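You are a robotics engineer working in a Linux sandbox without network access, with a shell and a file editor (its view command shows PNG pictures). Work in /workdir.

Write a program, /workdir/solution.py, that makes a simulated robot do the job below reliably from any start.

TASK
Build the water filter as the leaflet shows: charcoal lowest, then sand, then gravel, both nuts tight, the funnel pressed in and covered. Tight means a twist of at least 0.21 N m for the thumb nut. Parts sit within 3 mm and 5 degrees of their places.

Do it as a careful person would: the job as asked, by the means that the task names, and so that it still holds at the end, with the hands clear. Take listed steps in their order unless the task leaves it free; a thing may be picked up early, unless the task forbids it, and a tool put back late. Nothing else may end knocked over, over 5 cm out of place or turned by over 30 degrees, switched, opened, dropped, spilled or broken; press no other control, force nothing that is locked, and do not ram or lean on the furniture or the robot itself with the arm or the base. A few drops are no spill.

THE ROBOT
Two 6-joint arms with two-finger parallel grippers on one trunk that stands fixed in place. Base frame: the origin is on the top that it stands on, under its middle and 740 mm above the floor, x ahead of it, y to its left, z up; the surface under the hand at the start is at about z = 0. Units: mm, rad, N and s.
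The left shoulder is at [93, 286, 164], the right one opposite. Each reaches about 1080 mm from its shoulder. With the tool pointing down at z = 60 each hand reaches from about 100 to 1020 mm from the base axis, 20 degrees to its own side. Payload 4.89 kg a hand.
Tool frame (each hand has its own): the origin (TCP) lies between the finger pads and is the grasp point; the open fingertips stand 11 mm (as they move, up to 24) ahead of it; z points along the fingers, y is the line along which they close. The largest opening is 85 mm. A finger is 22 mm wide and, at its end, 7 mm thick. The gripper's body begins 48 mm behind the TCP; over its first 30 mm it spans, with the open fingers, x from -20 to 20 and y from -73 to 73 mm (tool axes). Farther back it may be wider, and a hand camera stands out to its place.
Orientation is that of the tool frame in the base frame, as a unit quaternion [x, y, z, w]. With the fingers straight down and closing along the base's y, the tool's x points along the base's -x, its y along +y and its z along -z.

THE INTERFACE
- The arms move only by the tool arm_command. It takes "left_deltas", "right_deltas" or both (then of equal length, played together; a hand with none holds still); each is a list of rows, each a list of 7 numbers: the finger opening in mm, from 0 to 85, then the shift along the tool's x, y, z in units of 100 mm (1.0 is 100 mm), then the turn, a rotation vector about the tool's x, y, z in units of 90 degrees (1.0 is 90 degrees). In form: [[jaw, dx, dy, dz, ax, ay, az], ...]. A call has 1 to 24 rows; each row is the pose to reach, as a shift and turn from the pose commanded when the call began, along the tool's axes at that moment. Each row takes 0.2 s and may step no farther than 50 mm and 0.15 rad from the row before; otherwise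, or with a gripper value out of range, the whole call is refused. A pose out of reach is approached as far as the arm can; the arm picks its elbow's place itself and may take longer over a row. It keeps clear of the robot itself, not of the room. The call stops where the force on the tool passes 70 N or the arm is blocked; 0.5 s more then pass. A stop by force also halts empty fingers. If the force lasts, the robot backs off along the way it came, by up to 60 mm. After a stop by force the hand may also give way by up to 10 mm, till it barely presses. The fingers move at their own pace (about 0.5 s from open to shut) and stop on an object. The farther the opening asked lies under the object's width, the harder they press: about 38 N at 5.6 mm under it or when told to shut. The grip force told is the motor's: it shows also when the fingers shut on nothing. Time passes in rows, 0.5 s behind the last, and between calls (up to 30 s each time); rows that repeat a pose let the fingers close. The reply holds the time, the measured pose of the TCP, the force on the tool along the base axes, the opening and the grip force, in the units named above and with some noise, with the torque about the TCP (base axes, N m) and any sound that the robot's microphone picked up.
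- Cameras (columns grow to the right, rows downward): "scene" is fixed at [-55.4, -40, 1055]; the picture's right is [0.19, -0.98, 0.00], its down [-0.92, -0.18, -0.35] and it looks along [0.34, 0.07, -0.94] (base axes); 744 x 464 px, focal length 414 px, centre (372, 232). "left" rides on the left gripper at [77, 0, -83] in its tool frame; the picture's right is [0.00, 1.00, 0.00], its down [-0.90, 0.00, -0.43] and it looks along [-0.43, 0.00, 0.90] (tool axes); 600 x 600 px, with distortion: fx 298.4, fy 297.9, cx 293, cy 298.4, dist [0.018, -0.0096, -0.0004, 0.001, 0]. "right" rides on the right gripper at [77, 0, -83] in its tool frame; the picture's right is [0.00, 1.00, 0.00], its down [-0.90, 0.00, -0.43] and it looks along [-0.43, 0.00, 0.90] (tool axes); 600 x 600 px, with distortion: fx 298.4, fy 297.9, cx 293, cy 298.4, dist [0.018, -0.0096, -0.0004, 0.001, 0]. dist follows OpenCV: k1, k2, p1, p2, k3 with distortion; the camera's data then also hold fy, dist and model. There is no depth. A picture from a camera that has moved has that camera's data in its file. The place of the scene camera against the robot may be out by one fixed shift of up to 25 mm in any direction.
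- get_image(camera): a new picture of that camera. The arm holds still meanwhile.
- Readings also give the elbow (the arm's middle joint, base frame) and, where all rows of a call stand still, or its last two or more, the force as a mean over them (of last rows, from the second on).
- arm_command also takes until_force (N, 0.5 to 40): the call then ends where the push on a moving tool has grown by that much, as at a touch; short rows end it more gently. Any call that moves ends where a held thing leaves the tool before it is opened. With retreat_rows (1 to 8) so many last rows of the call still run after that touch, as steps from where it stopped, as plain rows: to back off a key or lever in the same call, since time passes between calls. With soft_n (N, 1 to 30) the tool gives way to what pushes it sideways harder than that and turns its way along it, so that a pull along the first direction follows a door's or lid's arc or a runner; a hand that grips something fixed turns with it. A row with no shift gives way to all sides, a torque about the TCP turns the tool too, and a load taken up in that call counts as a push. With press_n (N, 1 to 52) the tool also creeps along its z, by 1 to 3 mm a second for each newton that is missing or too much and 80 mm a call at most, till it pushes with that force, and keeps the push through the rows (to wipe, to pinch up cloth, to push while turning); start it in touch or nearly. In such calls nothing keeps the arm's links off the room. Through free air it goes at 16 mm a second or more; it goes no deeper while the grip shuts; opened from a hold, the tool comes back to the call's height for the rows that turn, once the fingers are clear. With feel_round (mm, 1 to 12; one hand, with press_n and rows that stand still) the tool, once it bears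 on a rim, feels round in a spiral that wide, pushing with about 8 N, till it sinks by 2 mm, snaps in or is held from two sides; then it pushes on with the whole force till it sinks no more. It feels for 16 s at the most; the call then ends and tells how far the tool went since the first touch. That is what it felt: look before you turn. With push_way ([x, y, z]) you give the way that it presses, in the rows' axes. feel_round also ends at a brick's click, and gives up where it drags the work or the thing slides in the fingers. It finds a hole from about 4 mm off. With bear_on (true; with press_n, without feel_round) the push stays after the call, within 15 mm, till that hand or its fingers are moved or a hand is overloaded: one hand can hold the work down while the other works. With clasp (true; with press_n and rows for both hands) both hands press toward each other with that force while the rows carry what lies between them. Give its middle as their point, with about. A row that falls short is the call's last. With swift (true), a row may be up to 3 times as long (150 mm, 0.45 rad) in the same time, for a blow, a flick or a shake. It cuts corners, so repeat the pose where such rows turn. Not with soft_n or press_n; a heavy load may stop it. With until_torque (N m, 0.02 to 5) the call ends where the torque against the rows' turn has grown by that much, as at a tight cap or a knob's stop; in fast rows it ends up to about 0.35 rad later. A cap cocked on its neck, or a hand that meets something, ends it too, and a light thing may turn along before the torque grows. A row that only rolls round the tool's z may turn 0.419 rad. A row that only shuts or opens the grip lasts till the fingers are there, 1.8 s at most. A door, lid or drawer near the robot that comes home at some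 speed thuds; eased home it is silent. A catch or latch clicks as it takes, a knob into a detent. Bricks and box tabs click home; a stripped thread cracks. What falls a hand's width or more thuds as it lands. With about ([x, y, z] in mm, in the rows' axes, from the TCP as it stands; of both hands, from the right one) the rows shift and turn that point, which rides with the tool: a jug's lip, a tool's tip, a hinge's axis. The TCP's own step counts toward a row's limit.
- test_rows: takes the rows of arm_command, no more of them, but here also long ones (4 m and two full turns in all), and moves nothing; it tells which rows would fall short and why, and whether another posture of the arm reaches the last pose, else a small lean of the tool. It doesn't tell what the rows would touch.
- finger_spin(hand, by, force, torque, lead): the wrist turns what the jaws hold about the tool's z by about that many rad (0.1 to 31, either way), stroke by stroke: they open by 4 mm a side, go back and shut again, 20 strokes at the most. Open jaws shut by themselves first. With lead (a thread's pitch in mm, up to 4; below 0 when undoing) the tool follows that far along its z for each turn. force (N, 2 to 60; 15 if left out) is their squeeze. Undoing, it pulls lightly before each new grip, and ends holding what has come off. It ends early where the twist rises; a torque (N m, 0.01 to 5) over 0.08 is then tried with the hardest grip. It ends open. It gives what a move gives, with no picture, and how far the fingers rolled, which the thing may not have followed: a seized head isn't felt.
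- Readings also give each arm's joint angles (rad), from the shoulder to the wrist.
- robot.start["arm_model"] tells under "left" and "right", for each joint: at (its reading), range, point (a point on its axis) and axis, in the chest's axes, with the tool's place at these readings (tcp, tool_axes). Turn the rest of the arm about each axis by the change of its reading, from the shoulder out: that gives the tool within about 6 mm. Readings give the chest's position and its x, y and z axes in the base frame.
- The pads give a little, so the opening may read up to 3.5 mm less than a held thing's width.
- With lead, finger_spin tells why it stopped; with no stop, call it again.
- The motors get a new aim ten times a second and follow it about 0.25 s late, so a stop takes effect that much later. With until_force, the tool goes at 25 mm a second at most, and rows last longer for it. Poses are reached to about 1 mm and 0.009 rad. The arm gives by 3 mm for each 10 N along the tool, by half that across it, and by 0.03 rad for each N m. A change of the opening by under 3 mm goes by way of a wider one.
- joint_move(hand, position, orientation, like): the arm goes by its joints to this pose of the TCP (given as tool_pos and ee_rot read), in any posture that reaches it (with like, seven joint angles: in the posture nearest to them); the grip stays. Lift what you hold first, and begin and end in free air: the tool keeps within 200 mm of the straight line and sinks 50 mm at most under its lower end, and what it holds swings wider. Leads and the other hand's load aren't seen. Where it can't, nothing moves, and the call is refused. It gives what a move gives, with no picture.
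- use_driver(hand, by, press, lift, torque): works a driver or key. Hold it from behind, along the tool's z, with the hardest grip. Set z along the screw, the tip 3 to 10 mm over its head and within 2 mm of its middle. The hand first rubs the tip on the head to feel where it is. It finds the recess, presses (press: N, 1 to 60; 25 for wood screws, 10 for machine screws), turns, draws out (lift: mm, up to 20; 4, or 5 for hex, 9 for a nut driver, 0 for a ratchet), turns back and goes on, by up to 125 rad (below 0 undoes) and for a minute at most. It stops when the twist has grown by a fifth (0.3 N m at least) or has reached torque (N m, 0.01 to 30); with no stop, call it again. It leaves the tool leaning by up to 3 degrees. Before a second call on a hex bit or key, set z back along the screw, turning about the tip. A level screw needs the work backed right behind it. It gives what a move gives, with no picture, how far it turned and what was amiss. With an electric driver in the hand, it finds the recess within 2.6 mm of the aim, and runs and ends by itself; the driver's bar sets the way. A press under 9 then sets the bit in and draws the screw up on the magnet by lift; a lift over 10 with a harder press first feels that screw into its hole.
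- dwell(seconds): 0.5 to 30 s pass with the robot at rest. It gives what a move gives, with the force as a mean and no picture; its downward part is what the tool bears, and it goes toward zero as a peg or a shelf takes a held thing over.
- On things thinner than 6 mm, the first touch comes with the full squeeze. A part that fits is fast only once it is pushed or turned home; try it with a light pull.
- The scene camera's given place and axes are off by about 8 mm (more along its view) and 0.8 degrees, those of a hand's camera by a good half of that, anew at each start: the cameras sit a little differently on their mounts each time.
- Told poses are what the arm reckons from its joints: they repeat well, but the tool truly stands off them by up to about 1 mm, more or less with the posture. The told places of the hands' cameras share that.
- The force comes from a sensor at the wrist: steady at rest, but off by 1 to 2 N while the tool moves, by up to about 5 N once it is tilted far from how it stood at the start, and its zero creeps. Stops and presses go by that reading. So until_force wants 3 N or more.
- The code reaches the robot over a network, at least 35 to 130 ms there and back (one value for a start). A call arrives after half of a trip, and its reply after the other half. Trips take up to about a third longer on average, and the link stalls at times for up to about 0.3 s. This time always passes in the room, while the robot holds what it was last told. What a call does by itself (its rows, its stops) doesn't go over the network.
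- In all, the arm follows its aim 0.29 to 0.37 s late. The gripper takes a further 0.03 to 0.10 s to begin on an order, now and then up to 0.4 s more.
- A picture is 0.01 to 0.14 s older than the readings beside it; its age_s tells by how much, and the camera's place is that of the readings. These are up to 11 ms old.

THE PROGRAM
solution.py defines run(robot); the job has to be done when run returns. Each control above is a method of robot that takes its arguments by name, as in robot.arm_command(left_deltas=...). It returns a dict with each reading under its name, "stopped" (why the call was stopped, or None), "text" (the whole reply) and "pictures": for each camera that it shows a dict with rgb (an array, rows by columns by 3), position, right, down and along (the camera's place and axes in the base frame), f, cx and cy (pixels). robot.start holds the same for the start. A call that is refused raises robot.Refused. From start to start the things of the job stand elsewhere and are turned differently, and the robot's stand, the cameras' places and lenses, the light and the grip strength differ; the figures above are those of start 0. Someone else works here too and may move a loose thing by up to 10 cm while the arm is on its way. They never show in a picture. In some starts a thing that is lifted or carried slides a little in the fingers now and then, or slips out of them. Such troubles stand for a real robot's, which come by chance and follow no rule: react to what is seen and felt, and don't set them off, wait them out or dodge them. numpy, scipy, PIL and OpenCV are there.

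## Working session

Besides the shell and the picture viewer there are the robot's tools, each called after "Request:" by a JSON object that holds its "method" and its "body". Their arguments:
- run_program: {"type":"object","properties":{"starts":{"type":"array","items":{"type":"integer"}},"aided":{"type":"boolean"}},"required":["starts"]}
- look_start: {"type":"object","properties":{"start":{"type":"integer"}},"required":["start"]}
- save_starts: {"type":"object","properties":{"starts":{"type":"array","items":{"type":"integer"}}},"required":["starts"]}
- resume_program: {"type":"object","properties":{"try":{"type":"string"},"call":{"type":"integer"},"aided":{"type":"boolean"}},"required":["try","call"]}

Start 0 reads:
time_s: 0.0
left_tool_pos: [670.9, 432.6, 254.4]
left_ee_rot: [0.0, 1.0, 0.0, 0.0]
left_wrist_force: [0.0, 0.0, 0.0]
left_torque: [0.0, 0.0, 0.0]
left_width: 85.0
left_grasp_force: 0.0
left_joint angles: [-0.241, 0.267, 0.0, 1.503, 1.77, 1.571, -0.243]
left_elbow: [171.0, 439.9, 574.2]
right_tool_pos: [535.4, -168.0, 354.2]
right_ee_rot: [0.0, 1.0, 0.0, 0.0]
right_wrist_force: [0.0, 0.0, 0.0]
right_torque: [0.0, 0.0, 0.0]
right_width: 85.0
right_grasp_force: 0.1
right_joint angles: [0.236, 0.07, 0.0, 1.48, 1.55, 1.571, 0.236]
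right_elbow: [87.0, -406.0, 588.0]
chest position: [0.1, -0.0, 164.0]
chest axes: [[1.0, 0.0, 0.0], [0.0, 1.0, 0.0], [0.0, 0.0, 1.0]]
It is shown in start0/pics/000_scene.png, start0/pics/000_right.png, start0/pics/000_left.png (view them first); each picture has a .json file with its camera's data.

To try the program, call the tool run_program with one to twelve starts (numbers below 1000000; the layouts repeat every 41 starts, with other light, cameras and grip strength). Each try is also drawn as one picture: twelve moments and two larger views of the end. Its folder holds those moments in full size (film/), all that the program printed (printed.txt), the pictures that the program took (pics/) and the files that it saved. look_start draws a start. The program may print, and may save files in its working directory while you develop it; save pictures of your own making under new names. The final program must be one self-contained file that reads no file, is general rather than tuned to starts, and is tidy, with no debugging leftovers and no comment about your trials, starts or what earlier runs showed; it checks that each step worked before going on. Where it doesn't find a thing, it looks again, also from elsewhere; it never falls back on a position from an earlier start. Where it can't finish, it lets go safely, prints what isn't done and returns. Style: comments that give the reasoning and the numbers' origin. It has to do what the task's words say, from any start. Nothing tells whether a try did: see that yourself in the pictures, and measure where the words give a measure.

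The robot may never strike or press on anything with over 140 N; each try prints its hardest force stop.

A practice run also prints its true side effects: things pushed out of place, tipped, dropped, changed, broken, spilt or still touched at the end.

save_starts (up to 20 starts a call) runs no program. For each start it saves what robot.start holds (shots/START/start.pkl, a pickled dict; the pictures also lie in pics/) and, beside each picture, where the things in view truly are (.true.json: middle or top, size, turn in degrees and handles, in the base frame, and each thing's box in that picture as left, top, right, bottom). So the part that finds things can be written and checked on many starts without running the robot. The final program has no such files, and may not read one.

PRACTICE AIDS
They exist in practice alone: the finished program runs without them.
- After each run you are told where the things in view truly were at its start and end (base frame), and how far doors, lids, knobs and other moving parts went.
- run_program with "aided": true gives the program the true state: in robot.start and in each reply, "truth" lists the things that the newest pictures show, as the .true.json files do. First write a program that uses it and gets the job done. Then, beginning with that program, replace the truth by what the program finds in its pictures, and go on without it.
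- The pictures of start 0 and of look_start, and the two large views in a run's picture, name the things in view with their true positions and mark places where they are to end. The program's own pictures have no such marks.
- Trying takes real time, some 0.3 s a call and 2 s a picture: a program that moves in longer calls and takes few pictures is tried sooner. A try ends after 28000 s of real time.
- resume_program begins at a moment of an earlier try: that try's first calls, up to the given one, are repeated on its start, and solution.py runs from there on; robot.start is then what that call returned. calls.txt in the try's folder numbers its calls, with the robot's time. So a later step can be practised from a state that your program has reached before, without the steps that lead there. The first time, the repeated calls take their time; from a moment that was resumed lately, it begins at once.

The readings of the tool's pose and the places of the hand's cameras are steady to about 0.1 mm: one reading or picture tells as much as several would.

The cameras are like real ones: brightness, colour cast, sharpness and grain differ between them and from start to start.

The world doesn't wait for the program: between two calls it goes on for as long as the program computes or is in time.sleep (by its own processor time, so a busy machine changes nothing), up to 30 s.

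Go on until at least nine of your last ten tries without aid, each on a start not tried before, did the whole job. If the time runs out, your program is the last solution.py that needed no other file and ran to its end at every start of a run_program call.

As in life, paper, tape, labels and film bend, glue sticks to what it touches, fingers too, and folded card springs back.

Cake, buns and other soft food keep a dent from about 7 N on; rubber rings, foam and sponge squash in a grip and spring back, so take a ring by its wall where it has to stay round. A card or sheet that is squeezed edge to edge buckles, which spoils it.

```bash
cd /workdir; ls -laR . | head -50; cat start0/pics/*.json; nproc; free -g; python3 -V; pip list 2>/dev/null | head -50
```

```text
.:
total 16
drwxr-xr-x  4 agent agent 4096 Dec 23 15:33 .
drwxr-xr-x 22 root  root  4096 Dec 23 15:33 ..
drwxr-xr-x  2 agent agent 4096 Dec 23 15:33 pics
drwxr-xr-x  3 agent agent 4096 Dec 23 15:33 start0

./pics:
total 8
drwxr-xr-x 2 agent agent 4096 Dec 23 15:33 .
drwxr-xr-x 4 agent agent 4096 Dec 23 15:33 ..

./start0:
total 12
drwxr-xr-x 3 agent agent 4096 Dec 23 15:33 .
drwxr-xr-x 4 agent agent 4096 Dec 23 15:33 ..
drwxr-xr-x 2 agent agent 4096 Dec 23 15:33 pics

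./start0/pics:
total 1324
drwxr-xr-x 2 agent agent   4096 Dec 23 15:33 .
drwxr-xr-x 3 agent agent   4096 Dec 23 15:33 ..
-rw-r--r-- 1 agent agent    271 Jan  1  1970 000_left.json
-rw-r--r-- 1 agent agent 334502 Jan  1  1970 000_left.png
-rw-r--r-- 1 agent agent    269 Jan  1  1970 000_right.json
-rw-r--r-- 1 agent agent 461414 Jan  1  1970 000_right.png
-rw-r--r-- 1 agent agent    195 Jan  1  1970 000_scene.json
-rw-r--r-- 1 agent agent 535599 Jan  1  1970 000_scene.png
{"position": [593.4, 433.2, 336.9], "right": [0.0007, 1.0, -0.0005], "down": [0.9033, -0.0004, 0.4291], "along": [0.4291, -0.0007, -0.9033], "f": 298.4, "cx": 293.0, "cy": 298.4, "fy": 297.9, "dist": [0.018, -0.0096, -0.0004, 0.001, 0], "model": "radial", "age_s": 0.095}{"position": [458.0, -167.9, 437.6], "right": [0.0002, 1.0, -0.0003], "down": [0.9032, -0.0, 0.4293], "along": [0.4293, -0.0002, -0.9032], "f": 298.4, "cx": 293.0, "cy": 298.4, "fy": 297.9, "dist": [0.018, -0.0096, -0.0004, 0.001, 0], "model": "radial", "age_s": 0.105}{"position": [-55.4, -40.0, 1055.0], "right": [0.1884, -0.9821, 0.0], "down": [-0.9195, -0.1764, -0.3513], "along": [0.345, 0.0662, -0.9363], "f": 414.5, "cx": 372.0, "cy": 232.0, "age_s": 0.094}2
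               total        used        free      shared  buff/cache   available
Mem:               3           0           3           0           0           3
Swap:              0           0           0
Python 3.13.15
```

View /workdir/start0/pics/000_scene.png

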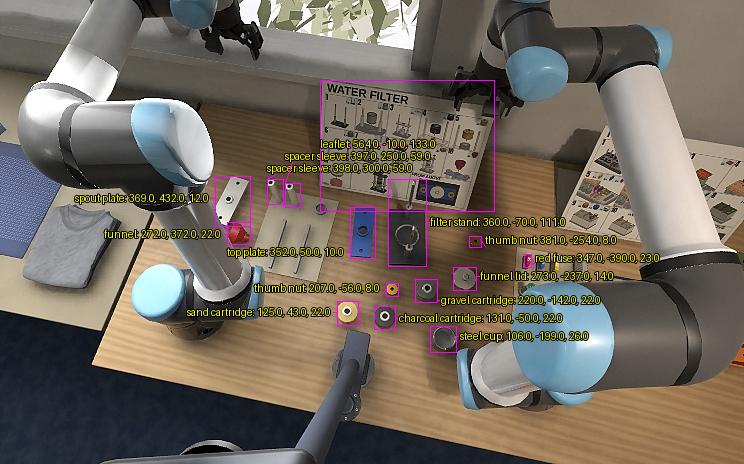

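View /workdir/start0/pics/000_right.png

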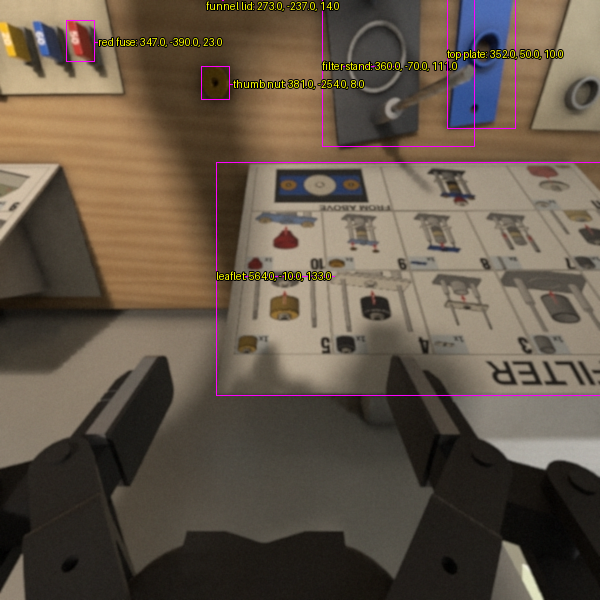

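View /workdir/start0/pics/000_left.png

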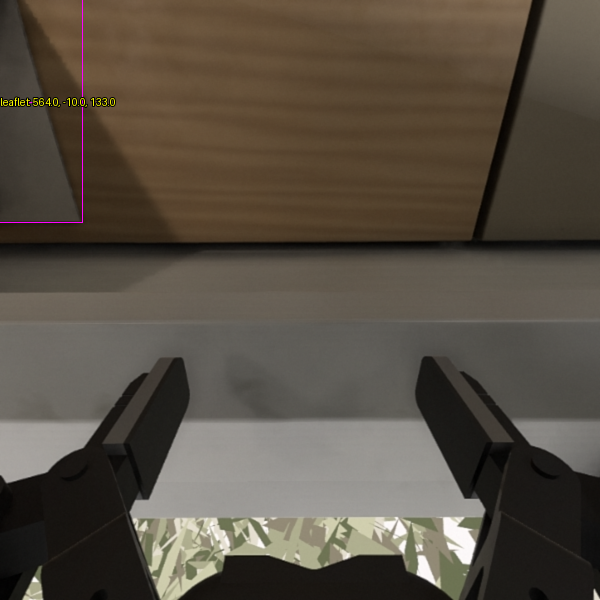

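Request:
{"method": "save_starts", "body": {"starts": [0,1,2,3,4,5,6,7,8,9,10,11,12,13,14,15,16,17,18,19]}}

```text
shots/0: start.pkl, pics/000_scene.true.json, pics/000_right.true.json, pics/000_left.true.json
shots/1: start.pkl, pics/000_scene.true.json, pics/000_right.true.json, pics/000_left.true.json
shots/2: start.pkl, pics/000_scene.true.json, pics/000_right.true.json, pics/000_left.true.json
shots/3: start.pkl, pics/000_scene.true.json, pics/000_right.true.json, pics/000_left.true.json
shots/4: start.pkl, pics/000_scene.true.json, pics/000_right.true.json, pics/000_left.true.json
shots/5: start.pkl, pics/000_scene.true.json, pics/000_right.true.json, pics/000_left.true.json
shots/6: start.pkl, pics/000_scene.true.json, pics/000_right.true.json, pics/000_left.true.json
shots/7: start.pkl, pics/000_scene.true.json, pics/000_right.true.json, pics/000_left.true.json
shots/8: start.pkl, pics/000_scene.true.json, pics/000_right.true.json, pics/000_left.true.json
shots/9: start.pkl, pics/000_scene.true.json, pics/000_right.true.json, pics/000_left.true.json
shots/10: start.pkl, pics/000_scene.true.json, pics/000_right.true.json, pics/000_left.true.json
shots/11: start.pkl, pics/000_scene.true.json, pics/000_right.true.json, pics/000_left.true.json
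shots/12: start.pkl, pics/000_scene.true.json, pics/000_right.true.json, pics/000_left.true.json
shots/13: start.pkl, pics/000_scene.true.json, pics/000_right.true.json, pics/000_left.true.json
shots/14: start.pkl, pics/000_scene.true.json, pics/000_right.true.json, pics/000_left.true.json
shots/15: start.pkl, pics/000_scene.true.json, pics/000_right.true.json, pics/000_left.true.json
shots/16: start.pkl, pics/000_scene.true.json, pics/000_right.true.json, pics/000_left.true.json
shots/17: start.pkl, pics/000_scene.true.json, pics/000_right.true.json, pics/000_left.true.json
shots/18: start.pkl, pics/000_scene.true.json, pics/000_right.true.json, pics/000_left.true.json
shots/19: start.pkl, pics/000_scene.true.json, pics/000_right.true.json, pics/000_left.true.json
```

Request:
{"method": "look_start", "body": {"start": 1}}

```text
time_s: 0.0
left_tool_pos: [592.2, 304.9, 359.4]
left_ee_rot: [0.0, 1.0, 0.0, 0.0]
left_wrist_force: [0.0, 0.0, 0.0]
left_torque: [0.0, 0.0, 0.0]
left_width: 85.1
left_grasp_force: 0.0
left_joint angles: [-0.037, 0.084, 0.0, 1.452, 1.538, 1.569, -0.035]
left_elbow: [95.9, 413.9, 588.0]
right_tool_pos: [646.7, -202.0, 274.9]
right_ee_rot: [0.0, 1.0, 0.0, 0.0]
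right_wrist_force: [0.0, 0.0, 0.0]
right_torque: [0.0, 0.0, 0.0]
right_width: 85.1
right_grasp_force: 0.0
right_joint angles: [0.14, 0.293, 0.0, 1.415, 1.709, 1.571, 0.14]
right_elbow: [181.2, -395.9, 570.9]
chest position: [0.1, 0.1, 164.1]
chest axes: [[1.0, 0.0, 0.0], [0.0, 1.0, 0.0], [0.0, 0.0, 1.0]]
pictures: runs/002_start1/pics/000_scene.png, runs/002_start1/pics/000_right.png, runs/002_start1/pics/000_left.png
```

```bash
cd /workdir; ls -R shots/0 runs; cat shots/0/pics/000_scene.true.json; echo; cat shots/1/pics/000_scene.true.json; python3 -c "
import pickle
d=pickle.load(open('shots/0/start.pkl','rb'))
for k,v in d.items():
    if k=='pictures':
        for c,p in v.items(): print(c,{a:(b if a!='rgb' else b.shape) for a,b in p.items()})
    else: print(k,repr(v))
import numpy,scipy,cv2,PIL
print(numpy.__version__,scipy.__version__,cv2.__version__,PIL.__version__)
"
```

```text
runs:
002_start1

runs/002_start1:
pics

runs/002_start1/pics:
000_left.json
000_left.png
000_right.json
000_right.png
000_scene.json
000_scene.png

shots/0:
pics
start.pkl

shots/0/pics:
000_left.json
000_left.png
000_left.true.json
000_right.json
000_right.png
000_right.true.json
000_scene.json
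000_scene.png
000_scene.true.json
{"time_s": 0.0, "things": [{"name": "filter stand", "centre": [360.0, -70.0, 111.0], "size": [160.0, 100.0, 223.0], "yaw": 9.0, "tilt": 0, "foot_top_z": [0.0, 223.0], "box": [388, 179, 426, 266]}, {"name": "steel cup", "centre": [106.0, -199.0, 26.0], "size": [54.0, 54.0, 52.0], "yaw": 48.0, "tilt": 0, "foot_top_z": [0.0, 52.0], "box": [430, 326, 456, 352]}, {"name": "spacer sleeve", "centre": [398.0, 300.0, 59.0], "size": [20.0, 20.0, 108.0], "yaw": -91.0, "tilt": 0, "foot_top_z": [5.0, 114.0], "box": [267, 179, 283, 204]}, {"name": "spacer sleeve", "centre": [397.0, 250.0, 59.0], "size": [20.0, 20.0, 108.0], "yaw": -91.0, "tilt": 0, "foot_top_z": [5.0, 114.0], "box": [285, 183, 300, 207]}, {"name": "spout plate", "centre": [369.0, 432.0, 12.0], "size": [144.0, 54.0, 24.0], "yaw": -7.0, "tilt": 0, "foot_top_z": [0.0, 24.0], "box": [215, 176, 250, 226]}, {"name": "top plate", "centre": [352.0, 50.0, 10.0], "size": [144.0, 54.0, 19.0], "yaw": -174.0, "tilt": 0, "foot_top_z": [0.0, 19.0], "box": [350, 207, 375, 258]}, {"name": "charcoal cartridge", "centre": [131.0, -50.0, 22.0], "size": [52.0, 52.0, 43.0], "yaw": 39.0, "tilt": 0, "foot_top_z": [0.0, 43.0], "box": [374, 306, 395, 329]}, {"name": "sand cartridge", "centre": [125.0, 43.0, 22.0], "size": [52.0, 52.0, 43.0], "yaw": -179.0, "tilt": 0, "foot_top_z": [0.0, 43.0], "box": [337, 301, 358, 325]}, {"name": "gravel cartridge", "centre": [220.0, -142.0, 22.0], "size": [52.0, 52.0, 43.0], "yaw": -23.0, "tilt": 0, "foot_top_z": [0.0, 43.0], "box": [415, 279, 437, 302]}, {"name": "funnel lid", "centre": [273.0, -237.0, 14.0], "size": [59.0, 59.0, 27.0], "yaw": -163.0, "tilt": 0, "foot_top_z": [0.0, 27.0], "box": [453, 267, 476, 290]}, {"name": "thumb nut", "centre": [207.0, -56.0, 8.0], "size":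 [30.0, 30.0, 15.0], "yaw": -70.0, "tilt": 0, "foot_top_z": [0.0, 15.0], "box": [386, 283, 398, 296]}, {"name": "thumb nut", "centre": [381.0, -254.0, 8.0], "size": [30.0, 30.0, 15.0], "yaw": -178.0, "tilt": 0, "foot_top_z": [0.0, 15.0], "box": [469, 236, 481, 247]}, {"name": "funnel", "centre": [272.0, 372.0, 22.0], "size": [58.0, 58.0, 52.0], "yaw": 64.0, "tilt": 62, "foot_top_z": [-20.0, 65.0], "box": [227, 222, 250, 244]}, {"name": "leaflet", "centre": [564.0, -10.0, 133.0], "size": [420.0, 193.0, 265.0], "yaw": -90.0, "tilt": 0, "foot_top_z": [0.0, 265.0], "box": [320, 80, 494, 211]}, {"name": "red fuse", "centre": [347.0, -390.0, 23.0], "size": [9.0, 29.0, 33.0], "yaw": -90.0, "tilt": 0, "foot_top_z": [6.0, 39.0], "box": [524, 254, 531, 267]}]}
{"time_s": 0.0, "things": [{"name": "filter stand", "centre": [345.0, 20.0, 111.0], "size": [160.0, 100.0, 223.0], "yaw": -90.0, "tilt": 0, "foot_top_z": [0.0, 223.0], "box": [314, 137, 399, 300]}, {"name": "steel cup", "centre": [260.0, -111.0, 26.0], "size": [54.0, 54.0, 52.0], "yaw": -87.0, "tilt": 0, "foot_top_z": [0.0, 52.0], "box": [411, 203, 441, 242]}, {"name": "spacer sleeve", "centre": [379.0, 341.0, 59.0], "size": [20.0, 20.0, 108.0], "yaw": -80.0, "tilt": 0, "foot_top_z": [5.0, 114.0], "box": [236, 332, 260, 399]}, {"name": "spacer sleeve", "centre": [388.0, 291.0, 59.0], "size": [20.0, 20.0, 108.0], "yaw": -80.0, "tilt": 0, "foot_top_z": [5.0, 114.0], "box": [249, 307, 271, 372]}, {"name": "spout plate", "centre": [114.0, 133.0, 12.0], "size": [144.0, 54.0, 24.0], "yaw": -1.0, "tilt": 0, "foot_top_z": [0.0, 24.0], "box": [423, 311, 450, 343]}, {"name": "top plate", "centre": [200.0, 345.0, 13.0], "size": [144.0, 54.0, 19.0], "yaw": 18.0, "tilt": 6, "foot_top_z": [0.0, 27.0], "box": [316, 410, 423, 454]}, {"name":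 "charcoal cartridge", "centre": [370.0, -129.0, 22.0], "size": [52.0, 52.0, 43.0], "yaw": 120.0, "tilt": 0, "foot_top_z": [0.0, 43.0], "box": [360, 195, 387, 225]}, {"name": "sand cartridge", "centre": [218.0, 33.0, 22.0], "size": [52.0, 52.0, 43.0], "yaw": 100.0, "tilt": 0, "foot_top_z": [0.0, 43.0], "box": [410, 260, 442, 296]}, {"name": "gravel cartridge", "centre": [167.0, -56.0, 22.0], "size": [52.0, 52.0, 43.0], "yaw": 68.0, "tilt": 0, "foot_top_z": [0.0, 43.0], "box": [452, 237, 465, 270]}, {"name": "thumb nut", "centre": [441.0, -103.0, 8.0], "size": [30.0, 30.0, 15.0], "yaw": 108.0, "tilt": 0, "foot_top_z": [0.0, 15.0], "box": [327, 207, 342, 220]}, {"name": "thumb nut", "centre": [473.0, -3.0, 8.0], "size": [30.0, 30.0, 15.0], "yaw": 50.0, "tilt": 0, "foot_top_z": [0.0, 15.0], "box": [289, 231, 306, 245]}, {"name": "funnel", "centre": [239.0, 253.0, 31.0], "size": [58.0, 58.0, 52.0], "yaw": 23.0, "tilt": 0, "foot_top_z": [5.0, 57.0], "box": [348, 334, 390, 380]}, {"name": "leaflet", "centre": [615.0, 28.0, 133.0], "size": [420.0, 193.0, 265.0], "yaw": -91.0, "tilt": 0, "foot_top_z": [0.0, 265.0], "box": [82, 60, 315, 322]}, {"name": "red fuse", "centre": [397.0, -390.0, 23.0], "size": [9.0, 29.0, 33.0], "yaw": -90.0, "tilt": 0, "foot_top_z": [6.0, 39.0], "box": [395, 137, 408, 149]}, {"name": "blue fuse", "centre": [397.0, -426.0, 23.0], "size": [9.0, 29.0, 33.0], "yaw": -90.0, "tilt": 0, "foot_top_z": [6.0, 39.0], "box": [400, 130, 413, 142]}, {"name": "yellow fuse", "centre": [397.0, -462.0, 23.0], "size": [9.0, 29.0, 33.0], "yaw": -90.0, "tilt": 0, "foot_top_z": [6.0, 39.0], "box": [404, 124, 417, 135]}]}stopped None
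text 'time_s: 0.0\nleft_tool_pos: [670.9, 432.6, 254.4]\nleft_ee_rot: [0.0, 1.0, 0.0, 0.0]\nleft_wrist_force: [0.0, 0.0, 0.0]\nleft_torque: [0.0, 0.0, 0.0]\nleft_width: 85.0\nleft_grasp_force: 0.0\nleft_joint angles: [-0.241, 0.267, 0.0, 1.503, 1.77, 1.571, -0.243]\nleft_elbow: [171.0, 439.9, 574.2]\nright_tool_pos: [535.4, -168.0, 354.2]\nright_ee_rot: [0.0, 1.0, 0.0, 0.0]\nright_wrist_force: [0.0, 0.0, 0.0]\nright_torque: [0.0, 0.0, 0.0]\nright_width: 85.0\nright_grasp_force: 0.1\nright_joint angles: [0.236, 0.07, 0.0, 1.48, 1.55, 1.571, 0.236]\nright_elbow: [87.0, -406.0, 588.0]\nchest position: [0.1, -0.0, 164.0]\nchest axes: [[1.0, 0.0, 0.0], [0.0, 1.0, 0.0], [0.0, 0.0, 1.0]]'
time_s 0.0
left_tool_pos [670.9, 432.6, 254.4]
left_ee_rot [0.0, 1.0, 0.0, 0.0]
left_wrist_force [0.0, 0.0, 0.0]
left_torque [0.0, 0.0, 0.0]
left_width 85.0
left_grasp_force 0.0
left_joint angles [-0.241, 0.267, 0.0, 1.503, 1.77, 1.571, -0.243]
left_elbow [171.0, 439.9, 574.2]
right_tool_pos [535.4, -168.0, 354.2]
right_ee_rot [0.0, 1.0, 0.0, 0.0]
right_wrist_force [0.0, 0.0, 0.0]
right_torque [0.0, 0.0, 0.0]
right_width 85.0
right_grasp_force 0.1
right_joint angles [0.236, 0.07, 0.0, 1.48, 1.55, 1.571, 0.236]
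right_elbow [87.0, -406.0, 588.0]
chest position [0.1, -0.0, 164.0]
chest axes [[1.0, 0.0, 0.0], [0.0, 1.0, 0.0], [0.0, 0.0, 1.0]]
scene {'position': array([ -55.4,  -40. , 1055. ]), 'right': array([ 0.1884, -0.9821,  0.    ]), 'down': array([-0.9195, -0.1764, -0.3513]), 'along': array([ 0.345 ,  0.0662, -0.9363]), 'f': 414.5, 'cx': 372.0, 'cy': 232.0, 'age_s': 0.094, 'rgb': (464, 744, 3)}
right {'position': array([ 458. , -167.9,  437.6]), 'right': array([ 2.e-04,  1.e+00, -3.e-04]), 'down': array([ 0.9032, -0.    ,  0.4293]), 'along': array([ 4.293e-01, -2.000e-04, -9.032e-01]), 'f': 298.4, 'cx': 293.0, 'cy': 298.4, 'fy': 297.9, 'dist': array([ 0.018 , -0.0096, -0.0004,  0.001 ,  0.    ]), 'model': 'radial', 'age_s': 0.105, 'rgb': (600, 600, 3)}
left {'position': array([593.4, 433.2, 336.9]), 'right': array([ 7.e-04,  1.e+00, -5.e-04]), 'down': array([ 9.033e-01, -4.000e-04,  4.291e-01]), 'along': array([ 4.291e-01, -7.000e-04, -9.033e-01]), 'f': 298.4, 'cx': 293.0, 'cy': 298.4, 'fy': 297.9, 'dist': array([ 0.018 , -0.0096, -0.0004,  0.001 ,  0.    ]), 'model': 'radial', 'age_s': 0.095, 'rgb': (600, 600, 3)}
arm_model {'left': {'at': [-0.24155, 0.26704, 0.0, 1.50308, 1.76976, 1.5708, -0.24208], 'range': [[-2.96706, 2.96706], [-1.65806, 1.95477], [0.0, 0.0], [0.03491, 2.86234], [-1.15192, 4.76475], [-2.96706, 2.96706], [-3.05433, 3.05433]], 'point': [[60.0, 420.0, 0.0], [93.0, 286.0, 0.0], [93.0, 286.0, 0.0], [170.5, 440.0, 410.0], [543.6, 532.0, 332.4], [574.0, 408.6, 332.4], [671.1, 432.6, 232.4]], 'axis': [[0.0, 0.0, -1.0], [-0.2393, 0.971, 0.0], [0.0, 0.0, 0.0], [-0.2393, 0.971, 0.0], [0.2393, -0.971, 0.0], [0.971, 0.2393, -0.0003], [0.0002, 0.0001, 1.0]], 'slides': [False, False, False, False, False, False, False], 'tcp': [671.0, 432.6, 90.3], 'tool_axes': [[-1.0,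 0.0005, 0.0002], [0.0005, 1.0, -0.0001], [-0.0002, -0.0001, -1.0]]}, 'right': {'at': [0.23614, 0.06912, 0.0, 1.48056, 1.54968, 1.5708, 0.23597], 'range': [[-2.96706, 2.96706], [-1.65806, 1.95477], [0.0, 0.0], [0.03491, 2.86234], [-1.15192, 4.76475], [-2.96706, 2.96706], [-3.05433, 3.05433]], 'point': [[60.0, -420.0, 0.0], [27.7, -285.8, 0.0], [27.7, -285.8, 0.0], [86.9, -406.3, 424.0], [468.0, -314.7, 432.3], [438.3, -191.2, 432.3], [535.5, -167.8, 332.3]], 'axis': [[0.0, 0.0, 1.0], [-0.2339, 0.9723, 0.0], [0.0, 0.0, 0.0], [-0.2339, 0.9723, 0.0], [0.2339, -0.9723, 0.0], [-0.9723, -0.2339, 0.0001], [-0.0001, 0.0, -1.0]], 'slides': [False, False, False, False, False, False, False], 'tcp': [535.5, -167.8, 190.2], 'tool_axes': [[-1.0, 0.0, 0.0001], [0.0, 1.0, 0.0], [-0.0001, 0.0, -1.0]]}}
2.3.5 1.16.1 4.12.0 12.3.0
```

View /workdir/runs/002_start1/pics/000_scene.png

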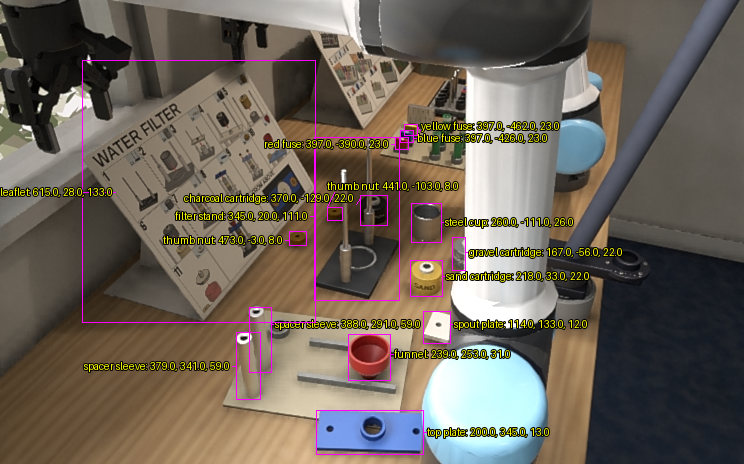

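```bash
cd /workdir; mkdir -p dev view; cat > dev/sheet.py <<'E'
import sys
from PIL import Image, ImageDraw
def sheet(files,out,cols,scale=1.0,labels=None):
    ims=[Image.open(f).convert('RGB') if isinstance(f,str) else Image.fromarray(f) for f in files]
    w=max(i.width for i in ims);h=max(i.height for i in ims)
    w=int(w*scale);h=int(h*scale)
    rows=(len(ims)+cols-1)//cols
    S=Image.new('RGB',(w*cols,h*rows))
    for k,i in enumerate(ims):
        i=i.resize((int(i.width*scale),int(i.height*scale)),Image.LANCZOS)
        d=ImageDraw.Draw(i); d.text((3,3),str(labels[k] if labels else (files[k][-32:] if isinstance(files[k],str) else k)),fill=(255,255,0))
        S.paste(i,((k%cols)*w,(k//cols)*h))
    S.save(out)
if __name__=='__main__':
    sheet(sys.argv[4:],sys.argv[1],int(sys.argv[2]),float(sys.argv[3]))
E
python3 dev/sheet.py view/a.png 2 1.0 shots/{0,1,2,3,4,5}/pics/000_scene.png
python3 dev/sheet.py view/b.png 2 1.0 shots/{6,7,8,9,10,11}/pics/000_scene.png
python3 dev/sheet.py view/c.png 2 1.0 shots/{12,13,14,15,16,17,18,19}/pics/000_scene.png
python3 - <<'E'
import json,pickle
import numpy as np
for s in range(20):
    d=pickle.load(open(f'shots/{s}/start.pkl','rb'))
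    p=d['pictures']['scene']
    print(s,p['position'],p['along'],p['f'],p['rgb'].shape,d['left_tool_pos'],d['right_tool_pos'],d['pictures']['left']['f'],d['pictures']['left']['rgb'].shape, d['chest position'])
    T={}
    for c in ('scene','left','right'):
        for t in json.load(open(f'shots/{s}/pics/000_{c}.true.json'))['things']:
            T[(t['name'],tuple(t['centre']))]=t
    print('    ',' | '.join(f"{t['name']} {[int(x) for x in t['centre']]} y{t['yaw']:.0f} t{t['tilt']}" for t in T.values()))
E
```

```text
0 [ -55.4  -40.  1055. ] [ 0.345   0.0662 -0.9363] 414.5 (464, 744, 3) [670.9, 432.6, 254.4] [535.4, -168.0, 354.2] 298.4 (600, 600, 3) [0.1, -0.0, 164.0]
     filter stand [360, -70, 111] y9 t0 | steel cup [106, -199, 26] y48 t0 | spacer sleeve [398, 300, 59] y-91 t0 | spacer sleeve [397, 250, 59] y-91 t0 | spout plate [369, 432, 12] y-7 t0 | top plate [352, 50, 10] y-174 t0 | charcoal cartridge [131, -50, 22] y39 t0 | sand cartridge [125, 43, 22] y-179 t0 | gravel cartridge [220, -142, 22] y-23 t0 | funnel lid [273, -237, 14] y-163 t0 | thumb nut [207, -56, 8] y-70 t0 | thumb nut [381, -254, 8] y-178 t0 | funnel [272, 372, 22] y64 t62 | leaflet [564, -10, 133] y-90 t0 | red fuse [347, -390, 23] y-90 t0
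1 [ 28.6 816.8 687.7] [ 0.2682 -0.764  -0.5869] 630.5 (464, 744, 3) [592.2, 304.9, 359.4] [646.7, -202.0, 274.9] 298.4 (600, 600, 3) [0.1, 0.1, 164.1]
     filter stand [345, 20, 111] y-90 t0 | steel cup [260, -111, 26] y-87 t0 | spacer sleeve [379, 341, 59] y-80 t0 | spacer sleeve [388, 291, 59] y-80 t0 | spout plate [114, 133, 12] y-1 t0 | top plate [200, 345, 13] y18 t6 | charcoal cartridge [370, -129, 22] y120 t0 | sand cartridge [218, 33, 22] y100 t0 | gravel cartridge [167, -56, 22] y68 t0 | thumb nut [441, -103, 8] y108 t0 | thumb nut [473, -3, 8] y50 t0 | funnel [239, 253, 31] y23 t0 | leaflet [615, 28, 133] y-91 t0 | red fuse [397, -390, 23] y-90 t0 | blue fuse [397, -426, 23] y-90 t0 | yellow fuse [397, -462, 23] y-90 t0
2 [  64.2  -25.1 1009.3] [ 0.3696  0.0631 -0.927 ] 515.4 (464, 744, 3) [675.6, 439.2, 266.0] [551.3, -102.0, 342.0] 298.4 (600, 600, 3) [-0.0, -0.0, 163.9]
     filter stand [325, 17, 111] y90 t0 | steel cup [180, -6, 26] y-77 t0 | spacer sleeve [465, 313, 59] y-90 t0 | spacer sleeve [465, 263, 59] y-90 t0 | spout plate [355, 397, 12] y-44 t0 | top plate [182, 262, 10] y-70 t0 | charcoal cartridge [437, 68, 22] y-54 t0 | sand cartridge [445, -68, 22] y-162 t0 | gravel cartridge [329, -177, 22] y-176 t0 | funnel lid [408, -257, 14] y-176 t0 | thumb nut [416, -179, 8] y-168 t0 | thumb nut [275, -270, 8] y50 t0 | funnel [376, 234, 31] y-2 t0 | leaflet [614, -10, 133] y-90 t0 | parts holder [381, 243, 14] y-90 t0
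3 [-83.6  11.1 811. ] [ 0.4314  0.0623 -0.9   ] 336.1 (464, 744, 3) [472.3, 302.4, 314.7] [555.0, -82.4, 342.0] 298.4 (600, 600, 3) [-0.1, -0.1, 164.1]
     filter stand [332, 78, 111] y85 t0 | steel cup [155, 47, 26] y6 t0 | spacer sleeve [395, 365, 59] y-90 t0 | spacer sleeve [395, 315, 59] y-90 t0 | spout plate [142, 290, 12] y158 t7 | top plate [258, 415, 12] y1 t6 | charcoal cartridge [325, -90, 22] y115 t0 | sand cartridge [140, 134, 22] y-69 t0 | gravel cartridge [135, -204, 22] y7 t0 | funnel lid [385, -214, 14] y-61 t0 | thumb nut [228, 2, 8] y120 t0 | thumb nut [309, -234, 8] y-121 t0 | funnel [466, 344, 26] y72 t0 | leaflet [556, 51, 133] y-87 t0 | parts holder [310, 295, 14] y-90 t0
4 [  17.3  -56.1 1074.9] [ 0.3089  0.0193 -0.9509] 422.9 (464, 744, 3) [636.7, 390.2, 299.3] [535.1, -169.4, 251.2] 298.4 (600, 600, 3) [-0.1, -0.0, 164.0]
     filter stand [278, 22, 111] y-90 t0 | steel cup [118, -41, 26] y160 t0 | spacer sleeve [352, 323, 59] y-98 t0 | spacer sleeve [345, 274, 59] y-98 t0 | spout plate [175, 301, 20] y60 t0 | top plate [256, 247, 27] y-77 t0 | charcoal cartridge [496, -295, 22] y80 t0 | sand cartridge [383, -34, 22] y-50 t0 | gravel cartridge [376, -142, 22] y-66 t0 | funnel lid [180, -168, 14] y119 t0 | thumb nut [389, -233, 8] y53 t0 | thumb nut [110, -214, 8] y-179 t0 | funnel [521, 352, 26] y175 t0 | leaflet [566, 20, 133] y-90 t0 | red fuse [347, -390, 23] y-90 t0 | blue fuse [347, -426, 23] y-90 t0
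5 [  93.4 -156.4  998.6] [ 0.2971  0.2278 -0.9273] 458.5 (464, 744, 3) [618.5, 355.1, 264.1] [539.5, -153.6, 327.5] 298.4 (600, 600, 3) [0.1, 0.1, 163.8]
     filter stand [288, 10, 111] y85 t0 | steel cup [277, -167, 26] y64 t0 | spacer sleeve [432, 317, 59] y-93 t0 | spacer sleeve [430, 267, 59] y-93 t0 | spout plate [252, 299, 20] y-35 t2 | top plate [449, 45, 10] y-88 t0 | charcoal cartridge [454, -192, 22] y-151 t0 | sand cartridge [162, -14, 22] y-152 t0 | gravel cartridge [117, -154, 22] y-126 t0 | funnel lid [335, -261, 14] y73 t0 | thumb nut [437, -295, 8] y-30 t0 | thumb nut [402, -84, 8] y145 t0 | funnel [552, 312, 26] y129 t0 | leaflet [611, 35, 133] y-88 t0 | parts holder [344, 251, 14] y-93 t0 | red fuse [397, -390, 23] y-90 t0
6 [ -47.    73.1 1039.1] [ 0.391  -0.059  -0.9185] 609.3 (464, 744, 3) [519.6, 339.0, 258.6] [549.7, -111.6, 325.0] 298.4 (600, 600, 3) [-0.0, -0.0, 163.9]
     filter stand [320, 19, 111] y90 t0 | steel cup [156, -6, 26] y161 t0 | spacer sleeve [325, 333, 59] y-90 t0 | spacer sleeve [325, 283, 59] y-90 t0 | spout plate [148, 141, 12] y45 t0 | top plate [245, 264, 27] y-90 t0 | charcoal cartridge [294, -201, 22] y-5 t0 | sand cartridge [162, -134, 22] y-63 t0 | gravel cartridge [269, -313, 22] y-8 t0 | funnel lid [69, -223, 14] y-61 t0 | thumb nut [409, -15, 8] y32 t0 | thumb nut [346, -302, 8] y-5 t0 | funnel [421, 346, 26] y163 t0 | leaflet [549, -15, 133] y-91 t0 | parts holder [240, 264, 14] y-90 t0
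7 [ -14.5   55.3 1008.1] [ 0.3458 -0.1194 -0.9307] 487.2 (464, 744, 3) [473.1, 39.4, 295.6] [503.6, -460.3, 302.8] 298.4 (600, 600, 3) [-0.2, -0.0, 164.1]
     filter stand [347, -144, 111] y-77 t0 | steel cup [100, -80, 26] y-6 t0 | spacer sleeve [316, 260, 59] y-102 t0 | spacer sleeve [306, 211, 59] y-102 t0 | spout plate [81, 182, 12] y90 t21 | top plate [224, 208, 27] y-102 t0 | charcoal cartridge [262, -339, 22] y-63 t0 | sand cartridge [238, 1, 22] y36 t0 | gravel cartridge [77, -286, 22] y27 t0 | funnel lid [376, -290, 14] y-72 t0 | thumb nut [422, -398, 8] y-177 t0 | thumb nut [232, -173, 8] y141 t0 | funnel [368, -6, 26] y-83 t0 | leaflet [552, -70, 133] y-87 t0 | blue fuse [347, -476, 23] y-90 t0 | red fuse [347, -440, 23] y-90 t0
8 [  86.3 -149.7 1076.4] [ 0.3013  0.1679 -0.9386] 519.7 (464, 744, 3) [551.5, 320.1, 333.6] [527.3, -191.1, 268.2] 298.4 (600, 600, 3) [0.1, -0.0, 164.0]
     filter stand [349, -13, 111] y136 t0 | steel cup [443, -190, 26] y14 t0 | spacer sleeve [388, 302, 59] y-94 t0 | spacer sleeve [385, 252, 59] y-94 t0 | spout plate [119, 139, 12] y33 t0 | top plate [320, 216, 27] y92 t0 | charcoal cartridge [241, -217, 22] y32 t0 | sand cartridge [200, 25, 22] y-39 t0 | gravel cartridge [597, -300, 22] y-44 t0 | funnel lid [425, -318, 14] y2 t0 | thumb nut [481, -83, 8] y-57 t0 | thumb nut [263, -147, 8] y7 t0 | funnel [467, 404, 26] y-126 t0 | leaflet [614, -10, 133] y-90 t0 | red fuse [397, -390, 23] y-90 t0 | blue fuse [397, -426, 23] y-90 t0
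9 [  49.  -698.3  480.9] [ 0.4674  0.7648 -0.4434] 580.1 (464, 744, 3) [588.3, 257.7, 310.8] [623.6, -228.0, 274.5] 298.4 (600, 600, 3) [0.1, 0.0, 164.0]
     filter stand [344, 24, 111] y-87 t0 | steel cup [242, -186, 26] y110 t0 | spacer sleeve [333, 356, 59] y-83 t0 | spacer sleeve [339, 306, 59] y-83 t0 | spout plate [543, 320, 12] y53 t0 | top plate [267, 379, 19] y90 t7 | charcoal cartridge [513, -288, 22] y-143 t0 | sand cartridge [352, -193, 22] y122 t0 | gravel cartridge [297, -291, 22] y176 t0 | funnel lid [381, -277, 14] y-87 t0 | thumb nut [213, -31, 8] y-7 t0 | thumb nut [339, -98, 8] y-101 t0 | leaflet [588, -16, 133] y-88 t0 | red fuse [397, -390, 23] y-90 t0 | blue fuse [397, -426, 23] y-90 t0 | battery cell [317, -390, 38] y-90 t0
10 [ -81.7  -32.8 1046.4] [ 0.4218  0.0782 -0.9033] 573.5 (464, 744, 3) [529.7, 395.4, 341.4] [554.6, -82.7, 342.6] 298.4 (600, 600, 3) [-0.1, -0.2, 163.9]
     filter stand [390, 65, 111] y-2 t0 | steel cup [405, -78, 26] y144 t0 | spacer sleeve [389, 367, 59] y-112 t0 | spacer sleeve [370, 320, 59] y-112 t0 | spout plate [231, 279, 17] y6 t5 | top plate [166, 99, 10] y35 t0 | charcoal cartridge [286, -164, 22] y-69 t0 | sand cartridge [316, -75, 22] y-28 t0 | gravel cartridge [159, -208, 22] y178 t0 | funnel lid [159, -56, 14] y55 t0 | thumb nut [509, -288, 8] y162 t0 | thumb nut [242, 80, 8] y177 t0 | funnel [327, 400, 31] y92 t0 | leaflet [610, 60, 133] y-91 t0 | parts holder [284, 333, 14] y-112 t0 | red fuse [397, -340, 23] y-90 t0
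11 [  37.1 -132.4 1013.1] [ 0.3136  0.1602 -0.9359] 497.5 (464, 744, 3) [559.1, 265.6, 289.3] [536.3, -164.7, 343.2] 298.4 (600, 600, 3) [0.1, -0.0, 164.1]
     filter stand [345, 20, 111] y-90 t0 | steel cup [409, -177, 26] y-47 t0 | spacer sleeve [420, 289, 59] y-109 t0 | spacer sleeve [404, 242, 59] y-109 t0 | spout plate [178, 185, 12] y19 t0 | top plate [330, 293, 25] y-100 t12 | charcoal cartridge [248, -89, 22] y-90 t0 | sand cartridge [400, -278, 22] y-168 t0 | gravel cartridge [149, -50, 22] y-81 t0 | funnel lid [597, -246, 14] y84 t0 | thumb nut [321, -107, 8] y174 t0 | thumb nut [457, 46, 8] y-138 t0 | funnel [220, 59, 26] y59 t0 | leaflet [610, 42, 133] y-92 t0 | parts holder [317, 251, 14] y-109 t0 | red fuse [397, -390, 23] y-90 t0
12 [  36.   104.5 1094.3] [ 0.2998 -0.3052 -0.9039] 514.6 (464, 744, 3) [556.2, 70.7, 329.9] [566.8, -491.0, 318.2] 298.4 (600, 600, 3) [-0.0, 0.1, 164.0]
     filter stand [325, -151, 111] y17 t0 | steel cup [101, -217, 26] y121 t0 | spacer sleeve [422, 261, 59] y-83 t0 | spacer sleeve [428, 211, 59] y-83 t0 | spout plate [320, 258, 17] y3 t0 | top plate [406, 98, 19] y-170 t23 | charcoal cartridge [137, -38, 22] y150 t0 | sand cartridge [391, -408, 22] y171 t0 | gravel cartridge [260, -319, 22] y3 t0 | thumb nut [497, -452, 8] y-94 t0 | thumb nut [320, -16, 8] y-111 t0 | funnel [232, 15, 26] y-1 t0 | leaflet [606, -146, 133] y-87 t0 | red fuse [397, -490, 23] y-90 t0 | blue fuse [397, -526, 23] y-90 t0 | yellow fuse [397, -562, 23] y-90 t0
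13 [  83.6   73.8 1062. ] [ 0.3216 -0.1204 -0.9392] 579.5 (464, 744, 3) [651.4, 359.2, 290.7] [594.8, -212.8, 319.7] 298.4 (600, 600, 3) [-0.0, 0.1, 163.8]
     filter stand [372, 14, 111] y-21 t0 | steel cup [98, -245, 26] y21 t0 | spacer sleeve [368, 303, 59] y-104 t0 | spacer sleeve [357, 255, 59] y-104 t0 | spout plate [138, 258, 13] y-101 t22 | top plate [307, 322, 21] y64 t9 | charcoal cartridge [310, -187, 22] y53 t0 | sand cartridge [421, -188, 22] y-140 t0 | gravel cartridge [153, 38, 22] y-97 t0 | funnel lid [224, -314, 14] y171 t0 | thumb nut [331, -93, 8] y96 t0 | thumb nut [414, -285, 8] y68 t0 | funnel [494, 323, 26] y-175 t0 | leaflet [612, 29, 133] y-89 t0 | red fuse [397, -390, 23] y-90 t0 | blue fuse [397, -426, 23] y-90 t0
14 [  77.7   15.2 1019.5] [ 0.3363 -0.0708 -0.9391] 509.4 (464, 744, 3) [644.0, 243.5, 275.1] [600.9, -425.7, 323.2] 298.4 (600, 600, 3) [-0.1, 0.1, 163.9]
     filter stand [388, -71, 111] y-86 t0 | steel cup [265, -332, 26] y-56 t0 | spacer sleeve [362, 232, 59] y-102 t0 | spacer sleeve [352, 183, 59] y-102 t0 | spout plate [253, 30, 12] y-120 t0 | top plate [212, 269, 21] y-122 t9 | charcoal cartridge [363, -341, 22] y168 t0 | sand cartridge [271, -89, 22] y-3 t0 | gravel cartridge [151, -227, 22] y2 t0 | funnel lid [425, -224, 14] y160 t0 | thumb nut [341, -200, 8] y9 t0 | thumb nut [466, -378, 8] y175 t0 | funnel [460, 219, 26] y129 t0 | red fuse [397, -490, 23] y-90 t0 | blue fuse [397, -526, 23] y-90 t0 | yellow fuse [397, -562, 23] y-90 t0
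15 [  42.9 -140.  1000.6] [ 0.3237  0.1489 -0.9344] 450.6 (464, 744, 3) [573.5, 322.3, 289.5] [545.2, -133.5, 289.4] 298.4 (600, 600, 3) [-0.0, -0.3, 164.0]
     filter stand [401, 39, 111] y-34 t0 | steel cup [115, -104, 26] y-110 t0 | spacer sleeve [435, 310, 59] y-91 t0 | spacer sleeve [434, 260, 59] y-91 t0 | spout plate [167, 151, 12] y27 t0 | top plate [321, 325, 20] y-140 t9 | charcoal cartridge [222, -66, 22] y-9 t0 | sand cartridge [341, -284, 22] y-122 t0 | gravel cartridge [439, -183, 22] y-97 t0 | funnel lid [459, -272, 14] y147 t0 | thumb nut [301, -100, 8] y87 t0 | thumb nut [466, -96, 8] y-7 t0 | funnel [323, 190, 32] y169 t5 | leaflet [614, -10, 133] y-90 t0 | parts holder [348, 243, 14] y-91 t0 | red fuse [397, -390, 23] y-90 t0
16 [  -3.4  -38.1 1112.3] [ 0.2765  0.1067 -0.9551] 451.8 (464, 744, 3) [538.0, 502.0, 254.1] [475.0, 6.2, 271.4] 298.4 (600, 600, 3) [0.2, 0.0, 164.0]
     filter stand [182, 123, 111] y150 t0 | steel cup [254, -73, 26] y35 t0 | spacer sleeve [410, 468, 59] y-81 t0 | spacer sleeve [418, 419, 59] y-81 t0 | spout plate [216, 440, 17] y-117 t25 | top plate [409, 563, 10] y141 t0 | charcoal cartridge [155, -51, 22] y95 t0 | sand cartridge [445, -81, 22] y-178 t0 | gravel cartridge [444, 64, 22] y117 t0 | funnel lid [400, -166, 14] y-10 t0 | thumb nut [209, -159, 8] y-85 t0 | thumb nut [589, -193, 8] y16 t0 | funnel [336, 95, 26] y-19 t0 | leaflet [614, 90, 133] y-90 t0 | parts holder [337, 386, 14] y-81 t0 | red fuse [397, -290, 23] y-90 t0
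17 [  -1.4  -28.  1090.9] [ 0.3256 -0.0781 -0.9423] 495.0 (464, 744, 3) [544.3, 137.0, 339.5] [635.4, -473.3, 251.4] 298.4 (600, 600, 3) [-0.1, 0.1, 164.1]
     filter stand [318, -149, 111] y12 t0 | steel cup [340, -20, 26] y86 t0 | spacer sleeve [321, 281, 59] y-91 t0 | spacer sleeve [320, 231, 59] y-91 t0 | spout plate [108, 214, 13] y16 t12 | top plate [262, 337, 12] y3 t5 | charcoal cartridge [245, -265, 22] y-4 t0 | sand cartridge [184, 14, 22] y51 t0 | gravel cartridge [137, -189, 22] y-18 t0 | funnel lid [226, -362, 14] y15 t0 | thumb nut [335, -308, 8] y-159 t0 | thumb nut [405, 70, 8] y-16 t0 | funnel [441, 283, 26] y-118 t0 | leaflet [541, -39, 133] y-91 t0 | leaflet [564, -730, 133] y-90 t0 | parts holder [293, -508, 10] y-90 t0
18 [ 35.3 139.1 960.8] [ 0.3708 -0.1802 -0.9111] 540.9 (464, 744, 3) [517.9, 216.1, 326.1] [513.6, -225.8, 351.6] 298.4 (600, 600, 3) [0.0, -0.1, 163.9]
     filter stand [404, -6, 111] y28 t0 | steel cup [164, -91, 26] y-35 t0 | spacer sleeve [381, 306, 59] y-82 t0 | spacer sleeve [388, 257, 59] y-82 t0 | spout plate [271, 267, 18] y48 t12 | top plate [161, 41, 10] y-110 t0 | charcoal cartridge [279, -134, 22] y-107 t0 | sand cartridge [387, -139, 22] y57 t0 | gravel cartridge [256, -217, 22] y23 t0 | funnel lid [435, -254, 14] y-43 t0 | thumb nut [273, -68, 8] y104 t0 | thumb nut [217, -295, 8] y50 t0 | funnel [426, 109, 22] y-140 t61 | leaflet [614, -10, 133] y-90 t0 | red fuse [397, -390, 23] y-90 t0 | parts holder [307, 225, 14] y-82 t0
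19 [ 103.5    6.2 1028. ] [ 0.2917 -0.0339 -0.9559] 628.1 (464, 744, 3) [524.5, 198.8, 332.2] [542.9, -292.6, 336.0] 298.4 (600, 600, 3) [-0.1, -0.0, 163.8]
     filter stand [352, 0, 111] y4 t0 | steel cup [309, -142, 26] y14 t0 | spacer sleeve [465, 292, 59] y-95 t0 | spacer sleeve [460, 242, 59] y-95 t0 | spout plate [146, 4, 12] y-86 t0 | top plate [266, 306, 15] y25 t0 | charcoal cartridge [430, -181, 22] y137 t0 | sand cartridge [214, -122, 22] y-172 t0 | gravel cartridge [294, -240, 22] y147 t0 | funnel lid [541, -313, 14] y-167 t0 | thumb nut [403, -100, 8] y6 t0 | thumb nut [397, -276, 8] y11 t0 | funnel [162, 198, 26] y-92 t0 | leaflet [614, -10, 133] y-90 t0 | red fuse [397, -390, 23] y-90 t0 | parts holder [374, 229, 14] y-95 t0
```

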